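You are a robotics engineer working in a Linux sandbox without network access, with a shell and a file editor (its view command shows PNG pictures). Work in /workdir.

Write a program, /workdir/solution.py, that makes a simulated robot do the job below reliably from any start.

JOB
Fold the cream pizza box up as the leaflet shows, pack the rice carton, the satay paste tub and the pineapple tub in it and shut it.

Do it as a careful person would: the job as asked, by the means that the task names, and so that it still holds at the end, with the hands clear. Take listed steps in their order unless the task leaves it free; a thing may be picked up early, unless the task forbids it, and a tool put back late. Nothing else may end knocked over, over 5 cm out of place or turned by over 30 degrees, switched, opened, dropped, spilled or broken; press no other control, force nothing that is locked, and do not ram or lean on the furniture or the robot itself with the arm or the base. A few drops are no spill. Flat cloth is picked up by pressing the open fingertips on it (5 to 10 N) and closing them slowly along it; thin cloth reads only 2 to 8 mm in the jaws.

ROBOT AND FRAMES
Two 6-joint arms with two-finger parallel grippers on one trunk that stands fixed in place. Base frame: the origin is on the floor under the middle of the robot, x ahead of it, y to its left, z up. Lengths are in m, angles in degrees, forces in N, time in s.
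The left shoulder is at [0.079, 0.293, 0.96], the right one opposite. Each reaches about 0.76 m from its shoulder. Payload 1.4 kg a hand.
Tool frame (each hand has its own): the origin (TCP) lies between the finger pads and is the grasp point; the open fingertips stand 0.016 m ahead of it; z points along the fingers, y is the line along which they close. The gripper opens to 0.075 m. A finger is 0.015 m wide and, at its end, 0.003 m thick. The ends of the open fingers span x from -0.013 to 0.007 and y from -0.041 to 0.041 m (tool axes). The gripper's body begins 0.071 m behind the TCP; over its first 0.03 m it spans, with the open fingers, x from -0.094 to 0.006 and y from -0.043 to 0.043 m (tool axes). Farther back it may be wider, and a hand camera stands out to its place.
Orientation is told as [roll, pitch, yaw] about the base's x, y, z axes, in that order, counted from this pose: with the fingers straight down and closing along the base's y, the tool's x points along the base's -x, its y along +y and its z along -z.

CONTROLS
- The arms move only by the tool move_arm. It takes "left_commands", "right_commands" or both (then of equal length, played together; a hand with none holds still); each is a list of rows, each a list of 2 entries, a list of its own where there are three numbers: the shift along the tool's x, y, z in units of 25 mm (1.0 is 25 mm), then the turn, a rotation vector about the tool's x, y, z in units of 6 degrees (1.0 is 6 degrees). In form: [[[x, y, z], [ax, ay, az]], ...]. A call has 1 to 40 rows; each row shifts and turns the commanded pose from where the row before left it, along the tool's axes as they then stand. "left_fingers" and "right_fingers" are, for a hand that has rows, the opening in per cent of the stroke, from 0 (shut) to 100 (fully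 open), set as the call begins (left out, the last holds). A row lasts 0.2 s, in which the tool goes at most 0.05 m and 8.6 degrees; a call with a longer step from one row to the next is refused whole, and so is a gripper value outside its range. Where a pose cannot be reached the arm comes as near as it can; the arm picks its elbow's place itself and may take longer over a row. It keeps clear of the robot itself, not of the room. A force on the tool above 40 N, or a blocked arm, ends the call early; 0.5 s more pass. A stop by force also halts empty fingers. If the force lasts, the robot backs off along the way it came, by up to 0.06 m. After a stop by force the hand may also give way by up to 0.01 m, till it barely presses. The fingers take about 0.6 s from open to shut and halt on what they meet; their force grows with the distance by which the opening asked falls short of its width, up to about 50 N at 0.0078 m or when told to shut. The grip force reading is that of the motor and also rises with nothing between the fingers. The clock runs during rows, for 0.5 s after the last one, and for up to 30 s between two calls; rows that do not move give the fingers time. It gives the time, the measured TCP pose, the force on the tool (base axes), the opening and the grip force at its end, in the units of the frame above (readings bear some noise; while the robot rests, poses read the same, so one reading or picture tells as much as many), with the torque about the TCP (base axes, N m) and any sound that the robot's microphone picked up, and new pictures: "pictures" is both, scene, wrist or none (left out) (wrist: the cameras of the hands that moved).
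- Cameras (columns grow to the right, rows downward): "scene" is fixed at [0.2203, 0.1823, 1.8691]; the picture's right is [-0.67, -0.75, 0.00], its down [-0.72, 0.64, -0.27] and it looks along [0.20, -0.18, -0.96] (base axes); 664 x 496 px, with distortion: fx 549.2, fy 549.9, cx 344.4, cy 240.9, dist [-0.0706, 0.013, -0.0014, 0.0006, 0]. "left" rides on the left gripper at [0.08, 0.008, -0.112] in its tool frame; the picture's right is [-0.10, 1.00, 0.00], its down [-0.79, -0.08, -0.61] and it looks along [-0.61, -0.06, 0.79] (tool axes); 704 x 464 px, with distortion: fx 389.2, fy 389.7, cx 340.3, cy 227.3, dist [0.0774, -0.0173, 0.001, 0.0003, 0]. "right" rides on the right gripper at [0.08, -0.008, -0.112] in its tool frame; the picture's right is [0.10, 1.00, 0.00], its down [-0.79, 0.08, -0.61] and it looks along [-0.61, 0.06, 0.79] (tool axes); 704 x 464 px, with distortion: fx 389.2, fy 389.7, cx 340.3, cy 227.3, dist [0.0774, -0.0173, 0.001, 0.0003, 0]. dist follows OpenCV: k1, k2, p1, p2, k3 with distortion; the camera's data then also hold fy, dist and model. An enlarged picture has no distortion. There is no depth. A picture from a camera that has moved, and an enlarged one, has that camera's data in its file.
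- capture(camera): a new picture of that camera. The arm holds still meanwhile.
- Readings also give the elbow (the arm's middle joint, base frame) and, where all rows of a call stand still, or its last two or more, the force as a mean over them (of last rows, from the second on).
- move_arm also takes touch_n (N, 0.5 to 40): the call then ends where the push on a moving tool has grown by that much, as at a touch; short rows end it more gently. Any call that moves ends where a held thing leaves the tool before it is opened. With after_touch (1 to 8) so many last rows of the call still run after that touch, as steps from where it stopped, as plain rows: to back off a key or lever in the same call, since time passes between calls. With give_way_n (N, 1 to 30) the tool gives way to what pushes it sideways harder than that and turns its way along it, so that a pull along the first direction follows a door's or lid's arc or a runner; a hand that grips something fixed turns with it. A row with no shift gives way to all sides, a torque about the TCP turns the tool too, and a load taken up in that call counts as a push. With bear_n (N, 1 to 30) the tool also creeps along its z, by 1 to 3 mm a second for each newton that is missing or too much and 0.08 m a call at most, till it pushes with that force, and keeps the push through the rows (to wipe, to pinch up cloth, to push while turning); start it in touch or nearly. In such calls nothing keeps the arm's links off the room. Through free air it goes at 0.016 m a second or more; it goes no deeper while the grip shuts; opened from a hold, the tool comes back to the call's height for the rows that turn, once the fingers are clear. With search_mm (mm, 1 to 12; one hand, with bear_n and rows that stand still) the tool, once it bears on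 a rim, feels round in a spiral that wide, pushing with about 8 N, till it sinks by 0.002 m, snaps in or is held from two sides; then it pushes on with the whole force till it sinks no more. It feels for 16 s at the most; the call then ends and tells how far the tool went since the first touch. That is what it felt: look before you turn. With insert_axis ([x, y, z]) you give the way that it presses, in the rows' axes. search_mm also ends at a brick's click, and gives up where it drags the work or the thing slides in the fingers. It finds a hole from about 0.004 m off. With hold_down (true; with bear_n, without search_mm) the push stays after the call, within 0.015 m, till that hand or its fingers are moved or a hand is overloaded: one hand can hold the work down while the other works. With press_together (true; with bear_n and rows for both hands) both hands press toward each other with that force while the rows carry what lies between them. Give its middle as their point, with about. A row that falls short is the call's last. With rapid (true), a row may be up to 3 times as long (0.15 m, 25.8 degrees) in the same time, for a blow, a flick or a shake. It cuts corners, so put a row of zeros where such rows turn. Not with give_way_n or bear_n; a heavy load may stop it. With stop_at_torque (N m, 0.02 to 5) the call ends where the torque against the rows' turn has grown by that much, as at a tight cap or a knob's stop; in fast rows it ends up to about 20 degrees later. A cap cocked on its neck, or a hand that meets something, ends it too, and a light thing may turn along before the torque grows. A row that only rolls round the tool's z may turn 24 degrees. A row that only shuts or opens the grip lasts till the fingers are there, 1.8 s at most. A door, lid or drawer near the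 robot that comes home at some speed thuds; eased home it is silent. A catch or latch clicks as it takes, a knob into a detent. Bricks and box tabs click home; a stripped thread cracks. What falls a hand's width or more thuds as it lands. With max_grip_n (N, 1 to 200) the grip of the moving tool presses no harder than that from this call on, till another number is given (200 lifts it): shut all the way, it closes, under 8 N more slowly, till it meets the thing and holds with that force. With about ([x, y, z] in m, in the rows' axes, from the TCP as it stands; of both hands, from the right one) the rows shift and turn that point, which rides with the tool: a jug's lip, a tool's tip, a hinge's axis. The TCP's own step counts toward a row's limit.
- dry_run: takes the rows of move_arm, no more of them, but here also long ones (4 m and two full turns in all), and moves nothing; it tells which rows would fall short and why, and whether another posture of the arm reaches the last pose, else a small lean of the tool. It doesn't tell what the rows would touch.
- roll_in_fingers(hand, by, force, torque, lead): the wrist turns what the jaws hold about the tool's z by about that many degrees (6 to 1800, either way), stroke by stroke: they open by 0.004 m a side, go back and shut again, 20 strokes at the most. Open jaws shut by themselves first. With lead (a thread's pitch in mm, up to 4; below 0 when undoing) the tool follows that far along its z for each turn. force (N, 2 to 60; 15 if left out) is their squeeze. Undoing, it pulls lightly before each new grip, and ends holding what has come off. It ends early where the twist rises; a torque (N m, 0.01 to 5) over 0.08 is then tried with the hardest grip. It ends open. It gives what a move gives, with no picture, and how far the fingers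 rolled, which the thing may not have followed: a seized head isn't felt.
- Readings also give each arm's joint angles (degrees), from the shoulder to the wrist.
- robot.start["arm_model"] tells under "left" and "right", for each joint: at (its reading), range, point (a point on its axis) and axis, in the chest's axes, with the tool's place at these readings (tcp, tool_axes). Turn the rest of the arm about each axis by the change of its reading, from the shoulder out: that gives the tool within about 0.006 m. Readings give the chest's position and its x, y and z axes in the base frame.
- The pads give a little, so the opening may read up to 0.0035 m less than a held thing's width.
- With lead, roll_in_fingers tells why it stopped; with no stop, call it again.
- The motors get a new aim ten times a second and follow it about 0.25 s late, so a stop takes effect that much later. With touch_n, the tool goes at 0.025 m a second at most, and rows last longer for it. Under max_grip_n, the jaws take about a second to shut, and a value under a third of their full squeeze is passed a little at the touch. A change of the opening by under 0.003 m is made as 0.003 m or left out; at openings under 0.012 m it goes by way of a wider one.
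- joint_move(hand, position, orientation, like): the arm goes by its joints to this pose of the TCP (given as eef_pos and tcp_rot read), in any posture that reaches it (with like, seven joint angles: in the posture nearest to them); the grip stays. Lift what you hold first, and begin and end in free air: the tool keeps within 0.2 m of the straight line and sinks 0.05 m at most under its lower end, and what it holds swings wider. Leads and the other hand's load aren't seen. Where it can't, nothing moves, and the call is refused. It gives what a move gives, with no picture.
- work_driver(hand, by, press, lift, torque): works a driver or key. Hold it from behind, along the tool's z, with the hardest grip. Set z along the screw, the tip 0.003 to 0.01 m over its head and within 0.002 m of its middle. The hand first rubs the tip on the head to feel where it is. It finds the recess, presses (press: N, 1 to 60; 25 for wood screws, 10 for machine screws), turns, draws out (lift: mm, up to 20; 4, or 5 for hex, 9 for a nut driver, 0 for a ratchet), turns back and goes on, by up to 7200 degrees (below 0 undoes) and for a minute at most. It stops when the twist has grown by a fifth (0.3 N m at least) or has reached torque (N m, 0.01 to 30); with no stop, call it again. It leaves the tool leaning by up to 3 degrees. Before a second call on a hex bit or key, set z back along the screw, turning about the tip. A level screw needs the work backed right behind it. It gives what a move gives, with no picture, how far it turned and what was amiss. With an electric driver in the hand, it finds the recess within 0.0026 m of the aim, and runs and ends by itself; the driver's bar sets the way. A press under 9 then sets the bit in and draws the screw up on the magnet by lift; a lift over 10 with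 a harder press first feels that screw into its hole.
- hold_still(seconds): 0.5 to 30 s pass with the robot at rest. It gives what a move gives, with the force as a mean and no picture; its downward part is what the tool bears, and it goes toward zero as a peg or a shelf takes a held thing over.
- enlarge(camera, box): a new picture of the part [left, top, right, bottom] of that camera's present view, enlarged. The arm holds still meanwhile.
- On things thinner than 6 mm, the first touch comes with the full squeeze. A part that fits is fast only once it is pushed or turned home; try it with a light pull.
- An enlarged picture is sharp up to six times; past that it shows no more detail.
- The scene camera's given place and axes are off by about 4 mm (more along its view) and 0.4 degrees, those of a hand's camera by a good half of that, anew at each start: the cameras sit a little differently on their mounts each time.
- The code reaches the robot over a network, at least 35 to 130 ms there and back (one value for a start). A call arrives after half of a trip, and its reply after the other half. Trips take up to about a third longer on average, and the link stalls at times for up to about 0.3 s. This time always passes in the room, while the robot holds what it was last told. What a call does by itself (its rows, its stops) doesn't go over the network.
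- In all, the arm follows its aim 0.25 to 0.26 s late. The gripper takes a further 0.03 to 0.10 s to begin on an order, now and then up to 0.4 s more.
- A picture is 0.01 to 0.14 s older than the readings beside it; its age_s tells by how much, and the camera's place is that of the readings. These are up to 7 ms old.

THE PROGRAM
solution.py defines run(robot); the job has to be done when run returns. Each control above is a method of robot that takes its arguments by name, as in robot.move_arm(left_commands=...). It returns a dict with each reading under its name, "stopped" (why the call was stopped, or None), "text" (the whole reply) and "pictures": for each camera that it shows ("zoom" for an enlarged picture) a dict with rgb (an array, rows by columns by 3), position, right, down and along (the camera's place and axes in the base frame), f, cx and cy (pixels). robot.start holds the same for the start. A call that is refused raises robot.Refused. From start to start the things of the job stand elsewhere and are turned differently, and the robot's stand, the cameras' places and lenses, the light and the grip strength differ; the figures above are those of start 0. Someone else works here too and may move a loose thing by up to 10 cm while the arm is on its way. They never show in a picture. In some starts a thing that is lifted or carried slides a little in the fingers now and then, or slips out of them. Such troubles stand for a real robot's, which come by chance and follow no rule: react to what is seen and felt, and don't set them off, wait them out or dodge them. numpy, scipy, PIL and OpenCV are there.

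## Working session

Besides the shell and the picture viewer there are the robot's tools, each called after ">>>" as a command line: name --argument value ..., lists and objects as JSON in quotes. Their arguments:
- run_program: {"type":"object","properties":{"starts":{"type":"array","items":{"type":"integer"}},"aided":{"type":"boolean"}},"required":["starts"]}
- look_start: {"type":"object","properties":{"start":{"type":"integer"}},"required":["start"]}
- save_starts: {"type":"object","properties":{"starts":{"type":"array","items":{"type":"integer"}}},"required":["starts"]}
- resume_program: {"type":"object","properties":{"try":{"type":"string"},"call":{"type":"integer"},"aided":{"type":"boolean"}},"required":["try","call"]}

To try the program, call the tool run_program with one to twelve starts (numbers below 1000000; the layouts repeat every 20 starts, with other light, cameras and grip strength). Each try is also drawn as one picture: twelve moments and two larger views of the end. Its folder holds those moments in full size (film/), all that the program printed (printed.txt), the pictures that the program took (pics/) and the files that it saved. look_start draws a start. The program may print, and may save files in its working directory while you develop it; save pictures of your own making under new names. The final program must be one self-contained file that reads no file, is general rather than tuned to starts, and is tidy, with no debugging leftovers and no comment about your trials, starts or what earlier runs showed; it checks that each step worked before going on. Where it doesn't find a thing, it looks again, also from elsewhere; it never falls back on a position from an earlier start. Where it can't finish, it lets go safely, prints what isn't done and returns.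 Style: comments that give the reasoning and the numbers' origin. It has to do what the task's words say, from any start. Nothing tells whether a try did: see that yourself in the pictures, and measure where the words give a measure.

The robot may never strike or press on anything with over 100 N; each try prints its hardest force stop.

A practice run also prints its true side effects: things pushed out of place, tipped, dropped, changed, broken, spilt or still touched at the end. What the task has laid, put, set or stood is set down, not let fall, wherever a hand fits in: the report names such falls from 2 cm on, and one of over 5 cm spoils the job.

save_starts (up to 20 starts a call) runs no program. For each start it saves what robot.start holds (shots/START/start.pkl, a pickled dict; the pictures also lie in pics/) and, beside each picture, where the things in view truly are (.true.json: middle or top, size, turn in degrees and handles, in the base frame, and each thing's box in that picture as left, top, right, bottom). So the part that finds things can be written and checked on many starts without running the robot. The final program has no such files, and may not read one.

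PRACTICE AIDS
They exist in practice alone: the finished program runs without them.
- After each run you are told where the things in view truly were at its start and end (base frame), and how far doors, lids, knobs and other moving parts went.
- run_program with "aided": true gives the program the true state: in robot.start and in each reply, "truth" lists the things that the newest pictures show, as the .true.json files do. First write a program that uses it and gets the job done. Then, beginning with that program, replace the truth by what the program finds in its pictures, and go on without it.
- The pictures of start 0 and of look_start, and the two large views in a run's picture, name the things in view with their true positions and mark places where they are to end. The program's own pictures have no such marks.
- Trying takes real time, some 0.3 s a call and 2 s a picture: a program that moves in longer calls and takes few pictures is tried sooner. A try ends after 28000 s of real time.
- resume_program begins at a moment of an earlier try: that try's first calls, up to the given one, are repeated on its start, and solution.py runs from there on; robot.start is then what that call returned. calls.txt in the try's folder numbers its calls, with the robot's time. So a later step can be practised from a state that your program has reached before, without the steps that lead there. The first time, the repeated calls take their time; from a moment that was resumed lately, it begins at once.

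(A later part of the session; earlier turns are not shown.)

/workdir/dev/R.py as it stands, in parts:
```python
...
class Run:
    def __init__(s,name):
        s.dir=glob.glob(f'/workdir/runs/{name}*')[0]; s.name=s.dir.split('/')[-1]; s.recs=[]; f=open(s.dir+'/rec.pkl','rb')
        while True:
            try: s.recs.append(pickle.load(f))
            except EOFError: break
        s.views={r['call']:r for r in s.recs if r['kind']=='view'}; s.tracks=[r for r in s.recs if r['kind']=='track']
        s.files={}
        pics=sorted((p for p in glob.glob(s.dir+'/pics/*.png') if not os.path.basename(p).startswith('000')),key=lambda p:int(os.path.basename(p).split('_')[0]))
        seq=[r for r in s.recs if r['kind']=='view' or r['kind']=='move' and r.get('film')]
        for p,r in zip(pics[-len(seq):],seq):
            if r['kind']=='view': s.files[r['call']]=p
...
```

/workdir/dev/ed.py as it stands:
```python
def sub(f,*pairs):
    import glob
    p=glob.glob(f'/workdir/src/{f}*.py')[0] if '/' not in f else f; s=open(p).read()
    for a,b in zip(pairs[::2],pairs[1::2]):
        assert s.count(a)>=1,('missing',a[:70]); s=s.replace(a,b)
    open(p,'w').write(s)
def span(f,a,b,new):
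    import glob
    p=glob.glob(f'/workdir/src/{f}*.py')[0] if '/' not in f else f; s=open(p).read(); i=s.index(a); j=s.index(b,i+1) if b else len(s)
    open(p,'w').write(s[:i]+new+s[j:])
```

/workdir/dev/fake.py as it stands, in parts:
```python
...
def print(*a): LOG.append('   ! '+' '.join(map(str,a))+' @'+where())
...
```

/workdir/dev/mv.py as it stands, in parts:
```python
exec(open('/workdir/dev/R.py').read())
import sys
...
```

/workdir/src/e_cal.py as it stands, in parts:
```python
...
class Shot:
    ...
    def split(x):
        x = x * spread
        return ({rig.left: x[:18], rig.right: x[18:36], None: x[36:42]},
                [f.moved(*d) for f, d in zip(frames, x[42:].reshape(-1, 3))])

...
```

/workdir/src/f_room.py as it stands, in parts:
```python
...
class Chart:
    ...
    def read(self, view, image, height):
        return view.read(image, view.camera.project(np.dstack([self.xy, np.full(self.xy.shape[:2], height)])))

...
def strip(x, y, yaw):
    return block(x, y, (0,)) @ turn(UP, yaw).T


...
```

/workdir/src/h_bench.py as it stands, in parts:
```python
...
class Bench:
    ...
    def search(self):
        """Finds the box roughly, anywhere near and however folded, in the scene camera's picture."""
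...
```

View /workdir/runs/094_start12/film.png

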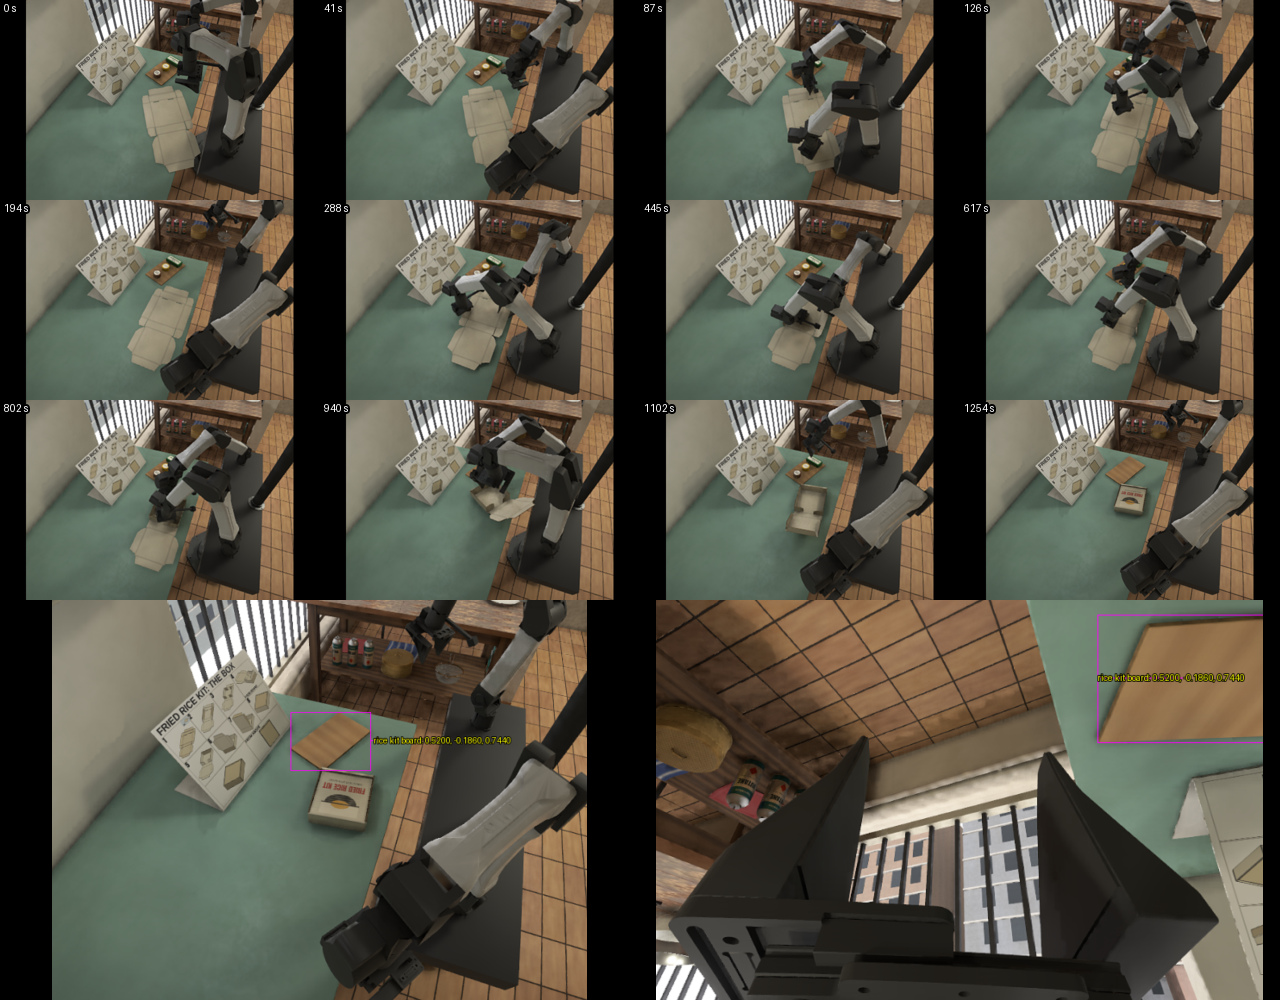

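```bash
cd /workdir; dev/lg 094_start0 | cut -c1-220; dev/lg 094_start1 | head -75 | cut -c1-220
```

```text
===== 094_start0

[35 64] calibrated 14 blank [0.52 0.206 5.568 -0.] true [0.525 0.201 5. 0.]
[39 79] spot rice carton True [0.53 -0.093 146. 0.] true [0.537 -0.096 -33.432 0.] [0.749, 0.779] 0
[39 79] spot satay paste tub True [0.438 -0.239 0. 0.] true [0.44 -0.24 -33.432 0.] [0.749, 0.782] 0
[39 79] spot pineapple tub True [0.485 -0.169 0. 0.] true [0.487 -0.169 -33.432 0.] [0.749, 0.782] 0
[39 79] room edge [0.299 0.296 0. 0.] leaflet [0.744 0.051 15. 0.] board [0.481 -0.167 147. 0.] [array([0.53 , -0.093, 146. , 0.]), array([0.438, -0.239, 0. , 0.]), array([0.485, -0.169, 0. , 0.])] true [arra
[39 79] slide [0.43 0.193 -4. 0.]  -> 520,206,6  | err 2.4 1.1 0.2 1.0  -> 445,191,-2  | err -1.2 1.5 0.2 0.0
[61 115] slide [0.43 0.193 -4. 0.]  -> 445,191,-2  | err 0.6 0.8 -0.1 0.4  -> 436,192,-2  | err -3.2 1.8 0.0 -0.0
[101 196] calibrated 24 blank [0.436 0.193 -2.622 -0.] true [0.441 0.188 -3. 0.]
[101 196] tip_blank 1  -> 436,193,-3  | err -0.3 -1.1 -0.1 0.0  -> 436,192,-2 s+9 | err -0.6 -0.8 -0.3 0.1
[124 252] tip_blank 1  -> 436,192,-2  | err 0.9 -0.9 -0.1 0.2  -> 436,192,-2 s+17 | err 1.2 -1.1 -0.1 0.0
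[148 295] tip_blank -1
[148 295] slide [0.43 0.18 3. 0.]  -> 436,192,-2  | err -1.1 1.7 -0.2 -0.2  -> 431,184,2  | err -0.4 -1.5 -0.1 -0.0  -> 431,184,2  | err -0.4 1.9 -0.0 0.4  -> 430,183,2 s+26 s-15 | err -1.4 0.0 -0.4 0.2
[194 381] raise_side 1  -> 430,183,2  | err -2.1 3.0 -0.1 0.3  -> 428,183,3 s+82 | err -0.4 1.2 0.1 0.5 s-+3
[250 448] raise_side -1  -> 428,183,3  | err -1.3 -2.5 -0.3 -0.1 fl-3 s-+3
[267 473] ~ fold_tray/raise_side/lead/push/play stopped in row 1 (right hand): the arm was blocked (hand on something outside) []
[267 473] !! folding the side-: stopped in row 1 (right hand): the arm was blocked (hand on something outside)
[267 473] back_off  -> 426,183,3  | err -0.0 0.4 -0.0 -0.0
[285 497] raise_side -1  -> 426,183,3  | err -0.3 -2.1 -0.2 -0.2
[302 523] ~ fold_tray/raise_side/lead/push/play stopped in row 1 (right hand): the arm was blocked (hand on something outside) []
[302 523] !! folding the side-: stopped in row 1 (right hand): the arm was blocked (hand on something outside)
[302 523] back_off  -> 425,182,3  | err -0.2 0.6 -0.4 -0.2
[319 545] raise_side -1  -> 425,182,3  | err -1.1 -3.3 -0.3 -0.4  -> 425,182,3 s-84 fe--3 be--3 | err 0.5 -1.4 -0.3 -0.1
[384 620] fold_ear front ear+  -> 425,182,3  | err -0.5 -1.9 -0.2 0.1  -> 425,182,3 s+76 fe+92 | err -0.3 -0.1 0.0 -0.2
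[417 665] fold_ear front ear-  -> 425,182,3  | err 0.1 -1.7 -0.1 -0.2  -> 425,182,3 s-80 fe-90 | err -1.5 0.1 -0.0 0.2
[453 715] fold_ear back ear+  -> 425,182,3  | err 0.4 -0.9 -0.0 -0.4 s-+3  -> 425,182,3 be+91 | err -1.0 -1.1 -0.2 0.5
[491 766] fold_ear back ear-  -> 425,182,3  | err -3.3 2.1 -0.0 -0.2  -> 425,182,3 be-91 | err -0.8 -1.7 -0.1 -0.1
[525 814] rock_tray front  -> 425,182,3  | err -1.9 0.9 0.2 0.2  -> 423,181,4 F27 | err -1.3 -0.8 0.1 0.1
[546 848] curl_front  -> 423,181,5  | err -0.1 -3.3 -0.4 -0.4  -> 419,187,2 F52 | err -1.6 -0.2 -0.3 -0.1 F-3 T+6 w-+3
[573 894] curl_front  -> 419,187,2  | err -0.9 -1.4 0.0 -0.0 T+5 fl-3  -> 419,187,2 s-74 F57 T32 | err -1.6 -0.6 -0.4 -0.2 F-4 T+5
[612 946] curl_front  -> 419,187,2  | err -1.1 -3.8 -0.2 -0.6 T+4 fl-3  -> 419,186,2  | err 2.4 -0.4 -0.5 -0.3 I+4
[638 984] curl_front  -> 419,186,2  | err -1.2 -3.4 -0.2 -0.4 fl-4  -> 419,186,2  | err 0.5 0.4 -0.4 -0.2 I+5 s--4
[665 1024] lock_front  -> 419,186,2  | err -0.3 -1.4 -0.2 0.1 I+4 fl-3  -> 419,186,2 s+82 s-84 T38 | err 0.4 0.5 0.1 -0.1 T-6 I+78
[700 1062] lock_front  -> 419,186,2  | err -0.8 -1.0 -0.0 -0.2 T-7 I+77  -> 419,213,1 s+74 s-74 | err 1.3 -25.1 -0.2 -0.2 F+31 T-6 I-28 be--95 w-+10 be+-28 w+-6
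[735 1104] lock_front  -> 419,213,1  | err -0.5 -1.3 -0.1 -0.6 F+31 T-7 I-29 B+3 fl-3 be--93 w-+5 be+-28
[738 1113] confirm: truly off by 25
[738 1113] !! locking the front wall: the box has been moved
[738 1113] back_off  -> 419,213,1  | err -0.1 -0.5 -0.1 -0.1 F+34 T-10 I-31
[752 1137] lock_front  -> 419,213,1  | err 0.8 -2.3 -0.4 -0.4 F+32 T-8 I-29  -> 419,213,1 s+82 s-82 | err 1.3 1.1 -0.3 -0.2 T-9 I+10 s--3
[785 1178] Traceback (most recent call last):    File "solution.py", line 2950, in run
    File "solution.py", line 2755, in fold_tray
    File "solution.py", line 2721, in insist
    raise GiveUp(what)
    <run_path>.GiveUp: locking the front wall

[785 1178] END real 1134 cpu 157 mem 349 true [0.419 0.213 1.401 0.] F58 T38 B2 s-82 fe-90 be-91 s+82 fe+92 be+90
===== 094_start1

[36 65] calibrated 12 blank [0.339 0.199 37.84 0.] true [0.347 0.187 34.544 0.]
[40 82] spot rice carton True [0.459 -0.173 57. 0.] true [0.458 -0.173 -123.704 0.] [0.749, 0.779] 0
[40 82] spot satay paste tub True [0.315 -0.076 0. 0.] true [0.315 -0.076 -123.704 0.] [0.749, 0.782] 0
[40 82] spot pineapple tub True [0.385 -0.123 0. 0.] true [0.385 -0.124 -123.704 0.] [0.749, 0.782] 0
[40 82] room edge [0.208 0.002 3. 0.] leaflet [0.64 0.067 12. 0.] board [0.384 -0.122 57. 0.] [array([0.459, -0.173, 57. , 0.]), array([0.315, -0.076, 0. , 0.]), array([0.385, -0.123, 0. , 0.])] true [array([
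[40 82] slide [0.38 0.205 -4. 0.]  -> 339,199,38  | err 2.8 -0.8 -0.2 -0.2  -> 378,201,39  | err -0.8 0.1 -0.1 0.0
[56 107] slide [0.38 0.205 -4. 0.]  -> 378,201,39  | err -1.4 3.7 -0.2 0.1  -> 373,209,6  | err 1.1 -0.8 0.3 0.0
[78 139] slide [0.38 0.205 -4. 0.]  -> 373,209,6  | err 1.6 3.5 0.1 0.1  -> 374,208,-1  | err 2.0 0.9 0.1 0.0
[120 213] calibrated 22 blank [0.375 0.212 -0.197 0.] true [0.383 0.194 -4. 0.]
[120 213] tip_blank 1  -> 375,212,-0  | err 1.2 -0.5 -0.3 -0.1  -> 375,212,-0 s+8 | err 0.1 -0.5 0.2 0.1
[143 266] tip_blank 1  -> 375,212,0  | err 0.6 -1.6 -0.2 -0.1  -> 375,212,-0 s+17 | err -0.4 -0.5 0.3 -0.0
[166 305] tip_blank -1  -> 375,212,0  | err 1.4 1.4 -0.2 0.2  -> 375,212,-0 s+27 s-14 | err -1.0 -1.0 0.4 0.2
[190 351] raise_side 1
[190 351] slide [0.38 0.205 -11. 0.]  -> 375,212,-0  | err 0.7 0.3 0.2 -0.3  -> 380,207,-9  | err -1.0 1.7 0.3 -0.0  -> 380,207,-9  | err 1.7 -1.5 -0.4 0.0
[266 448] ~ fold_tray/raise_side/play stopped in row 10 (right hand): the arm was blocked (hand on something outside) []
[266 448] !! folding the side+: stopped in row 10 (right hand): the arm was blocked (hand on something outside)
[266 448] back_off  -> 363,209,-15 s+84 fe+-3 be+-3 | err -0.7 0.5 -0.0 0.0
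[282 470] raise_side -1  -> 363,209,-15  | err -0.0 -2.8 -0.1 -0.4
[337 527] ~ fold_tray/raise_side/play stopped in row 11 (right hand): the arm was blocked (hand on something outside) []
[337 527] !! folding the side-: stopped in row 11 (right hand): the arm was blocked (hand on something outside)
[337 527] back_off  -> 389,205,-12 s-86 fe--8 be--8 | err -0.1 -0.5 -0.4 -0.1 fe-+10
[354 549] fold_ear front ear+
[354 549] slide [0.38 0.205 -11. 0.]  -> 389,205,-12  | err 0.8 -1.2 -0.3 -0.2 fe-+11  -> 380,206,-13  | err -1.3 -2.1 -0.2 -0.0 fe-+11  -> 380,206,-13  | err 0.2 -1.9 -0.4 -0.2 fe-+10  -> 380,206,-13 s+79 fe+81 | err -0
[407 628] fold_ear front ear-  -> 380,206,-13  | err 0.2 -0.6 0.1 -0.4  -> 412,217,-1 fe-10 | err -2.4 -1.2 -0.4 -1.0 F-5
[444 677] fold_ear front ear-  -> 412,217,-2  | err 2.1 -2.3 -0.1 -0.3 F-4  -> 412,217,-1 s-80 fe-91 | err -0.6 -1.4 -0.2 -0.2
[479 736] fold_ear back ear+  -> 412,217,-2  | err 0.1 0.4 0.1 -0.2  -> 412,217,-2 be+90 | err 0.4 -0.7 -0.0 -0.0
[514 783] fold_ear back ear-  -> 412,217,-2  | err 0.2 -0.2 0.1 -0.1 F-3  -> 412,217,-2 be-92 | err -1.8 -1.8 -0.1 0.0 T+3
[549 831] rock_tray front
[549 831] slide [0.4 0.205 3. 0.]  -> 412,217,-1  | err 1.3 1.6 -0.5 -0.0  -> 405,210,2  | err -0.2 -0.6 -0.3 -0.0  -> 405,210,2  | err 0.3 -1.9 0.0 0.0
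[583 880] ~ fold_tray/rock_tray/play stopped in row 23 (right hand): the arm was blocked []
[583 880] !! folding the front: stopped in row 23 (right hand): the arm was blocked
[583 880] back_off  -> 338,181,41,21 s-69 fe-72 F23 | err 12.8 2.0 -6.0 -14.3 F-23 B-10 L-5 s-+15 fe-+21 be-+4 s++7 w+-18  -> 341,180,41,21  | err 12.5 5.3 -5.7 -14.5 F-19 B-9 L-3 s-+17 fe-+17 be-+4 w-+29 s++8 w+-16  -> 
[622 997] Traceback (most recent call last):    File "solution.py", line 2950, in run
    File "solution.py", line 2752, in fold_tray
    File "solution.py", line 2725, in bend_to
    File "solution.py", line 2710, in insist
    File "solution.py", line 1581, in look_afresh
    File "solution.py", line 1564, in look
    raise GiveUp('finding the box')
    <run_path>.GiveUp: finding the box

[622 997] END real 1043 cpu 202 mem 344 true [0.344 0.179 39.803 21.] F23 s-69 fe-72 be-91 s+79 fe+80 be+89
===== 094_start10

[35 61] calibrated 14 blank [0.335 0.077 18.048 0.] true [0.329 0.077 18. 0.]
[39 76] spot rice carton True [0.456 -0.304 33. 0.] true [0.46 -0.315 -144.952 0.] [0.749, 0.779] 0
[39 76] spot satay paste tub True [0.359 -0.172 0. 0.] true [0.361 -0.173 -144.952 0.] [0.749, 0.782] 0
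[39 76] spot pineapple tub True [0.407 -0.241 0. 0.] true [0.41 -0.243 -144.952 0.] [0.749, 0.782] 0
[39 76] room edge [0.163 0.123 0. 0.] leaflet [0.564 0.122 -1.5 0.] board [0.407 -0.242 36. 0.] [array([0.456, -0.304, 33. , 0.]), array([0.359, -0.172, 0. , 0.]), array([0.407, -0.241, 0. , 0.])] true [array
[39 76] slide [0.38 0.105 -4. 0.]  -> 335,77,18  | err -0.9 0.2 -0.0 0.1  -> 363,107,8  | err -0.3 1.1 -0.3 0.0
[61 111] slide [0.38 0.105 -4. 0.]  -> 363,107,8  | err -0.4 1.4 -0.6 -0.0  -> 368,104,2  | err 0.5 0.1 -0.2 -0.0
[82 138] slide [0.38 0.105 -4. 0.]  -> 368,104,2  | err 0.8 1.6 0.2 -0.1 fl+3  -> 376,109,-1  | err -0.8 1.4 -0.0 -0.0
[126 223] calibrated 24 blank [0.376 0.11 -1.464 -0.] true [0.37 0.109 -1. 0.]
[126 223] tip_blank 1  -> 376,110,-2  | err -0.7 -0.3 0.4 0.0  -> 376,109,-1 s+6 | err 0.4 -0.8 0.2 -0.2
[149 277] tip_blank 1  -> 376,109,-1  | err -1.6 -0.7 0.2 -0.1  -> 376,109,-1 s+17 | err -0.3 0.0 0.5 -0.1
[172 316] tip_blank -1  -> 376,109,-1  | err 1.4 0.9 0.3 0.1  -> 376,109,-1 s+24 s-16 | err 0.2 -0.3 0.2 -0.0 w--4
[196 367] raise_side 1  -> 376,109,-1  | err -2.8 0.2 0.2 0.0 fl+5  -> 376,108,-2 s+81 | err -0.5 -0.6 0.3 -0.2
[258 439] raise_side -1  -> 376,108,-2  | err -0.9 1.4 0.4 -0.2 fl+4  -> 377,108,-1 s-92 fe--36 be--36 | err -0.6 -0.4 0.3 -0.1 s++3
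[320 507] fold_ear front ear+  -> 377,108,-1  | err -1.8 -0.5 0.4 -0.0  -> 376,108,-1 s+75 fe+90 | err 0.7 0.7 0.4 -0.4 fl+3
[358 556] fold_ear front ear-  -> 376,108,-1  | err -0.0 0.1 0.3 -0.4  -> 377,109,-1 fe-79 | err -0.2 -0.6 0.6 0.2 F+3 fl+3
[397 611] fold_ear back ear+  -> 377,109,-1  | err -3.4 -0.7 0.5 -0.1 fl+3 s--4  -> 376,109,-1 be+92 | err 0.3 -0.2 0.4 0.1
[433 658] fold_ear back ear-  -> 376,109,-1  | err -0.7 0.6 0.5 0.1 fl+3  -> 376,109,-1 s-81 be-89 | err 0.3 -0.3 0.4 0.0
[471 711] rock_tray front  -> 376,109,-1  | err 0.1 0.2 0.5 -0.1  -> 373,112,1 F27 | err -0.1 -0.7 0.3 0.0 fl+3
[492 744] curl_front  -> 373,112,1  | err -1.5 -0.5 0.2 -0.3 fl+3 s++4  -> 373,111,1 s+82 s-90 fe-87 F54 T54 | err -0.6 0.4 0.3 -0.7 fl+3 fe--10
[537 799] lock_front  -> 373,111,1  | err -0.8 -0.1 0.3 -0.9 T+3 fe--15 s++4
[572 836] ~ fold_tray/lock_front/seat_inner_wall/grip/push/play stopped in row 4 (right hand): the held thing left the tool []
[582 853] ~ fold_tray/lock_front/seat_inner_wall/grip/push/play None ['heard: click, click']  -> 373,111,1 s+89 fe-90 F89 T82 I97 | err 0.3 0.7 0.5 -0.3 T+4 I-12 fl+3 fe+-3
[602 880] rock_tray back  -> 373,111,1  | err -0.8 1.0 0.3 -0.3 T+6 I-9 s++4 fe+-3  -> 371,111,1 B20 | err 0.4 -0.6 0.4 0.2 T+5 I-11 fe+-4
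[622 912] raise_lid
[622 912] let_go
[622 912] take_tray (25, 0)  -> 371,111,1  | err -0.1 -1.5 0.4 0.0 T+7 I-11 fe+-5
[632 926] carry [0.38 0.055 9. 0.]  -> 375,54,9  | err 1.4 0.9 0.5 -0.0 T+6 I-11 fe+-4  -> 375,53,9 B34 | err 2.1 1.2 0.4 -0.1 T+6 I-11 fe--6 fe+-4
[655 967] fold_wing 1Traceback (most recent call last):
  File "/workdir/dev/lg", line 20, in <module>
    elif c>=c0 and not b.startswith('STAGE'): print(f'\n[{c} {m.group(2)}]',re.sub(r' mem \d+$','',b).replace('hand out of reach, approached as far as the arm can','short').replace('; the commanded pose is now the measured one','')[:200],end='')
                                              ~~~~~^^^^^^^^^^^^^^^^^^^^^^^^^^^^^^^^^^^^^^^^^^^^^^^^^^^^^^^^^^^^^^^^^^^^^^^^^^^^^^^^^^^^^^^^^^^^^^^^^^^^^^^^^^^^^^^^^^^^^^^^^^^^^^^^^^^^^^^^^^^^^^^^^^^^^^^^^^^^^^^^^^^^^^^^^^^^^^^^^^^^^^^^^^^^^^^^^^
BrokenPipeError: [Errno 32] Broken pipe
```

```bash
cd /workdir; python3 - <<'E'
exec(open('/workdir/dev/ed.py').read())
sub('/workdir/dev/lg',"glob.glob(f'/workdir/runs/{sys.argv[1]}*')","glob.glob(f'/workdir/runs/{sys.argv[1]}'+('' if '_start' in sys.argv[1] else '*'))",
"            if c>=c0: print(' ',b.strip(),end='')","""            b=re.sub(r'\\| err (\\S+) (\\S+) (\\S+) (\\S+)(.*)',lambda m:(lambda e,a:('|'+' '.join(([f'{x:.0f}' for x in e] if max(abs(e[0]),abs(e[1]),3*abs(e[2]),2*abs(e[3]))>4 else [])+a)).rstrip('|'))([float(x) for x in m.groups()[:4]],[w for w in m.group(5).split() if int(re.search(r'\\d+$',w).group())>=(7 if w[0] not in 'TI' else 16)]),b).strip()
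            if c>=c0 and (b!=prev or len(b.split())>2): print(' ',b,end='')
            prev=' '.join(b.split()[:2])""","line=''; ","line=prev=''; ","elif c>=c0 and not b.startswith('STAGE')","elif c>=c0 and not b.startswith(('STAGE','spot','room edge','let_go')) and 'held thing left' not in b or c>=c0 and ' False ' in b")
sub('/workdir/dev/R.py',"glob.glob(f'/workdir/runs/{name}*')[0]","sorted(glob.glob(f'/workdir/runs/{name}*'),key=len)[0]")
E
sed -n '1,/^CURL/p' src/j_tray.py; grep -n FARTHEST src/[ac]_*.py; cat dev/mv.py
```

```text
# ------------------------------------------------------------------------------------------------ folding the tray
# A crease keeps about 0.58 of what it has been bent beyond 14 degrees. The long ones take about 0.25 N m, an ear's
# 0.07 N m; the forces below are these over the lever, plus what keeps a pad from slipping (friction about 1).

def plan_tip(bench, box, s):
    """A flat side is too short to be lifted by its edge against its crease. So it is held down instead, and the whole
    blank is swung up about that crease by the opposite edge, at five times the lever."""
    frame, far, rise = box.frame, 'side' + MARK[-s], A([0, 3, 6, 10, 15, 21, 28, 35, 42, 50])
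    d, pivot, swing = s * frame.ex, frame.at(s * 81.5, 0, 1.5), turn(s * frame.ey, rise)
    rest = box.cloud(apart_from('side' + MARK[s])) - pivot
    card = np.vstack([pivot + rest @ turn(s * frame.ey, a).T for a in (25, 58)])
    forces = apply(swing, d * col(np.interp(rise, (20, 50), (7, 4))) + UP * col(np.minimum(2, rise / 5)))
    options = []
    for middle in (30, -20):    # the push has to aim at the holding finger, or the blank spins about it
        pads = Pads(d, 0.06, (8, 14), LEANS, (middle - 30, middle, middle + 30))
        edge = box.at(far, np.c_[-s * 126.3 + 0 * pads.place, pads.place, 1 + 0 * pads.place])
        points = pivot + apply(swing, (edge - pivot)[:, None]) - UP * np.clip(0.0448 * sind(box[far]), 0, 0.01)
        cost = 0.05 * abs(pads.tilt - 14) + 0.03 * pads.lean + 0.015 * abs(pads.place - 20)
        # The crease levers the side up about its outer part, which therefore has to lie on the table.
        spots = [(s * 94, y, 0.02 * abs(y - 30)) for y in (middle - 20, middle, middle + 20)
                 if bench.room.inside(frame.at(s * 118, y, 0)) > 0]
        options += [(Ways(arm, bench.room, pads.R, pads.tip, points, forces, cost, 0.06, 0.03 * UP - BESIDE * d,
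                          (3, 0.04 * UP - AWAY * d)), holds(arm.other, bench.room, frame, spots, -20 * UP, card))
                    for arm in bench.arms if spots]
    return pair(options)


def tip_blank(bench, s):
    way, hold = planned(bench, plan_tip, s)
    out, side = -s * bench.box.frame.ex, 'side' + MARK[s]
    with held_down(bench, hold):
        catch_edge(bench, way, out, bench.box['side' + MARK[-s]] < 5)
        way.arm.move(*way.aims[1:], step=0.01, rest=5)
        ease_back(way, 3, out)
    bench.look({side: (0, 21, 45)})


def plan_side(bench, box, s):
    """A pad takes the side's edge from outside, then its face, and lays it nearly flat on the base."""
    frame, side, out = box.frame, 'side' + MARK[s], s * box.frame.ex
    angles = np.r_[np.arange(box[side], 171, 12), 176]
    along, normal = out * col(cosd(angles)) + UP * col(sind(angles)), UP * col(cosd(angles)) - out * col(sind(angles))
    edge = 44.8 * along - 1.5 * normal - (UP + sind(8) * out) * col(np.interp(angles, (60, 90), (16, 9)))
    face = col(np.interp(angles, (90, 130, 176), (36, 38, 36))) * along - 2.5 * normal
    path = edge + (face - edge) * col(np.clip((angles - 78) / 12, 0, 1))
    path[:, 2] = np.maximum(path[:, 2], 0.5)
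    forces = col(np.interp(angles, (60, 100), (6, 7.5))) * normal - col(np.interp(angles, (20, 60), (4, 0))) * along
    others = box.raised(apart_from(side))
    card = np.vstack([others] + [box.bent({side: a}).cloud(family(side)) for a in (90, 115, 140, 170)])
    options, sprung = [], int(np.searchsorted(angles, 88))
    for arm in bench.arms:      # each hand keeps to its own end of the box
        pads = Pads(-out, 0.045, (4, 8, 12), LEANS, (20, 45, 65))
        points = frame.at(s * 81.5, 0, 1.5) + (path + (arm.side * col(pads.place) * frame.ey)[:, None]) / 1000
        cost = 0.1 * abs(pads.tilt - 8) + 0.02 * pads.lean + 0.02 * pads.place
        spots = [(s * x, -arm.side * y, 0.03 * y + 0.04 * (15 - x)) for x in (15, -10) for y in (15, 40, 65)]
        options.append((Ways(arm, bench.room, pads.R, pads.tip, points, forces, cost, 0.045, 0.03 * UP + 0.012 * out,
                             (sprung, 0.04 * UP + AWAY * out), others, 0.014, 0.002),
                        holds(arm.other, bench.room, frame, spots, 4 * out - 22 * UP, card)))
    return *pair(options), sprung


def raise_side(bench, s):
    way, hold, sprung = planned(bench, plan_side, s)
    arm, first, out = way.arm, way.aims[0], s * bench.box.frame.ex
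    with held_down(bench, hold):
        bench.approach(way)
        arm.move(first.off(0.012 * out))
        arm.settle()
        arm.move(first.off(force=-4 * out), step=0.005)
        arm.lead(way.aims)
        arm.move(way.aims[-1].off(force=-14 * UP), step=0.01, rest=5)
        arm.move(*[aim.off() for aim in way.aims[:sprung:-1]], way.aims[sprung].off(AWAY * out), way.exit, step=0.012)
    # Pressed on the front and back walls, the ears may have been bent outward.
    bench.look({'side' + MARK[s]: (5, 83, 110)}, *({end + ' ear' + MARK[s]: (-45, -7, 10)} for end in ('front', 'back')))


# The shut fingers' edges, as points about the tip (mm): whichever of them leads is what meets a panel.
FINGER_EDGES = np.vstack([np.linspace((x, s * y, 0), (far, s * wide, back), 34) for s in (-1, 1) for x, y, far, wide, back in
                          ((6, 3, 7, 25, -68), (-6, 3, -94, 20, -51), (0, 3, -30, 25, -68), (-6, 0, -94, 0, -51))])


def leading(points, panel):
    """Of each row of points (flat frame), the one that meets the panel first when they come from outside."""
    return points[np.arange(len(points)), np.where(panel.depth(points) > 0, points[..., 2], -99).argmax(-1)]


def plan_ear(bench, box, ear):
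    """Shut fingertips sweep the ear round from outside, low down, so that they do not tip the side outward."""
    frame, s, end = box.frame, 1 if ear[-1] == '+' else -1, 1 if 'back' in ear else -1
    angles = steps(min(box[ear], 60) - 16, 156, 20)
    R, lean, follow = upright_hands(frame, (0, 12, 24, 36), range(0, 360, 30), range(0, 360, 20), range(4))
    R = turn(UP, s * end * 0.3 * np.outer(follow, angles - 70)) @ R[:, None]
    reachable = [ik(arm.side, frame.at(s * 60, end * 80, 35), R[:, [0, -1]])[1].min(1) > -15 for arm in bench.arms]
    R, lean, follow = (v[np.any(reachable, 0)] for v in (R, lean, follow))
    spot, swept = A([s * 95, end * 124, 0]), box.bent({ear: angles})
    panel_axes = swept.placed(ear)[0]
    contact = np.stack([leading(spot + FINGER_EDGES @ np.swapaxes(R[:, k], 1, 2) @ panel_axes[k], PANELS[ear])
                        for k in range(len(angles))], 1)
    points = swept.at(ear, spot) - contact[..., 2:] * panel_axes[..., 2] / 1000
    lever = abs(contact[..., 1]) - 83.5
    tipping = (abs(contact[..., 0]) - 81.5) / np.maximum(lever, 1) * cosd(angles)   # torque on the side per that on the ear
    cost = 6 * np.maximum(tipping.max(1) - 0.35, 0) + 1.5 * np.maximum(-tipping.min(1) - 0.35, 0) + \
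        0.1 * contact[..., 2].mean(1) + 0.01 * lean + 0.15 * follow
    keep, sprung = (lever.min(1) > 18) & (cost < 9), int(np.searchsorted(angles, 58))
    others = box.raised(apart_from(ear))
    card = np.vstack([others] + [box.bent({ear: a}).cloud([ear]) for a in (60, 110, 150)])
    spots = [(x, -end * y, 0.005 * abs(y - 50) + 0.01 * abs(x)) for x in (-35, 0, 35) for y in (15, 50, 108)]
    return *pair((Ways(arm, bench.room, R[keep], TIP, points[keep], 1.5 * panel_axes[..., 2], cost[keep], 0.0, 0.05 * UP,
                       (sprung, 0.05 * UP), others), holds(arm.other, bench.room, frame, spots, -12 * UP, card, (0, 20, 40)))
                 for arm in bench.arms), sprung


def fold_ear(bench, ear):
    way, hold, sprung = planned(bench, plan_ear, ear)
    arm, side = way.arm, PANELS[ear].parent
    with held_down(bench, hold):
        bench.approach(way)
        arm.move(way.aims[0].off())
        arm.settle(1)
        arm.lead(way.aims[1:], tries=2)
        bench.rig.wait(5)       # the crease gives a little more while it is held
        arm.move(*[aim.off() for aim in way.aims[sprung:][::-1]], way.exit, step=0.02)
    bench.look({side: (bench.box[side] - 25, bench.box[side] - 4, bench.box[side] + 8), ear: (-45, 88, 115)})


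def plan_rock(bench, box, wall):
    """Flat card gives a pad next to no hold. So the tray is pinched by an ear and rocked over the wall's crease: the
    table then bends the wall, which afterwards stands up enough for a finger to get under it."""
    frame, end, rise = box.frame, 1 if wall == 'back' else -1, steps(0, 56, 7.5)
    pivot, swing = frame.at(0, end * 86.5, 1.5), turn(-end * frame.ex, rise)
    pads, options = Pads(frame.ey, 0.0, (0,), (-25, -12, 0, 12, 25)), []
    for s in (-1, 1):
        ear = f'{wall} ear{MARK[s]}'
        point = box.bent({ear: 90}).at(ear, (s * 99, end * 108, 1.5))
        clear = hand_gap(point - pads.R @ TIP, pads.R, 0.036, box.raised(apart_from(ear)))
        keep = clear > 0.005
        options.append(Ways(bench.left if end > 0 else bench.right, bench.room, swing @ pads.R[keep, None], TIP,
                            pivot + swing @ (point - pivot), -UP * col(np.interp(rise, (0, 14), (2, 9))),
                            (0.04 * abs(pads.lean) - 100 * np.minimum(clear, 0.012) + 1.2)[keep], 0.036,
                            0.045 * UP, (0, 0.045 * UP)))
    return cheapest(*options),


def pinch_card(bench, way):
    arm, aim = way.arm, way.aims[0].off()
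    bench.approach(way)
    bench.confirm(arm)
    arm.move(aim.off(0.75 * (way.hover.p - aim.p)))
    arm.settle()
    arm.move(aim, step=0.01)
    arm.settle(1)
    if not 0.001 < arm.grip(0.0, max_grip_n=200) < 0.006:       # the card reads 2 mm
        raise Setback('the card is not between the fingers')


def rock_tray(bench, wall):
    way, = planned(bench, plan_rock, wall)
    bench.rest(way.arm.other)
    pinch_card(bench, way)
    way.arm.move(*way.aims, step=0.012, rest=10)
    way.arm.move(*[aim.off(force=aim.force / 3) for aim in way.aims[::-1]], way.aims[0].off(), step=0.02)
    way.arm.grip(0.03, rest=2)
    way.arm.move(way.exit, step=0.015)
    bench.look({wall: (-2, 21, 45)})


def plan_push(bench, box, path):
    """The leading fingertip's way along a path: y and z (mm), its push along y and z (N), the fingers' opening (mm)
    and how far they point toward the box (degrees)."""
    frame, pads = box.frame, Pads(box.frame.ey, 0.0, (0, 6), (-25, -12, 0, 12, 25), (-40, -10, 20))
    y, z, _, _, opening, tilt = path.T
    middles = frame.at(np.c_[0 * y, y - opening / 2 * cosd(tilt), z - opening / 2 * sind(tilt)])
    cost = 0.2 * pads.tilt + 0.08 * abs(pads.lean) + 0.03 * abs(pads.place + 10)
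    card = np.vstack([box.raised(), box.bent({'front': 90, 'top': 0, 'inner': 0}).cloud(family('front'))])
    spots = [(x, y, 0.01 * abs(y - 30) + 0.01 * abs(x)) for x in (-35, 0, 35) for y in (5, 30, 55)]
    walls, enter = box.raised(['side-', 'side+', 'back ear-', 'back ear+']), 0.02 * (UP - frame.ey)
    return pair((Ways(arm, bench.room, turn(frame.ex, tilt) @ pads.R[:, None], pads.tip,
                      middles + (col(pads.place) * frame.ex)[:, None] / 1000, path[:, 2:4] @ [frame.ey, UP], cost,
                      opening[0] / 1000, enter, (-1, UP * (0.105 - z[-1] / 1000)), walls, 0.0, 0.006),
                 holds(arm.other, bench.room, frame, spots, -2 * frame.ey - 14 * UP, card)) for arm in bench.arms)


# Pushed over in one go, the front strip would drive the ears inward and jam on them. So it is first only curled into
# a hook, and let go. The hook then comes down on the ears from above while the wall still leans out, which presses
# them level. The other finger brings the wall upright, and the first takes the inner wall down. A hook that has been
# closed before hangs low, and is brought over the ears by its wall.
CURL = [(-112, 84, 3, 1, 0, 8), (-84, 84, 3, 0, 0, 0), (-70, 81, 4, -1, 0, 0), (-59, 77, 4.5, -2, 0, 0),
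src/c_arm.py:6:FARTHEST = 0.105            # m; a command that lies 0.11 m from the arm is taken for a blockage
src/c_arm.py:138:                while norm(self.order(aim)[0] - self.read('eef_pos')) > FARTHEST and norm(self.trim) > 0.5:
exec(open('/workdir/dev/R.py').read())
import sys
np.set_printoptions(precision=1,suppress=True,linewidth=200)
r=Run(sys.argv[1]); a,b=int(sys.argv[2]),int(sys.argv[3])
B=unplain([v for v in r.recs if v['kind']=='view' and v['call']<=a and v['truth']][-1]['truth']); F=B.frame
for m in r.recs:
    if m['kind']=='move' and a<=m['call']<=b:
        for n in m['poses']:
            d=m['arms'][n]; R=m['poses'][n][-1][1]
            print(m['call'],m['tag'].split('/',2)[-1][-30:],n[0],len(m['poses'][n]),'aim',F.local(d['aim']),'now',F.local(d['now']),'F',d['force']@F.R,'ft',d['ft']@F.R,'gap',round(float(d['gap'])*1000),'z',(R[:,2]@F.R*10).round(1),'x',(R[:,0]@F.R*10).round(1))
```

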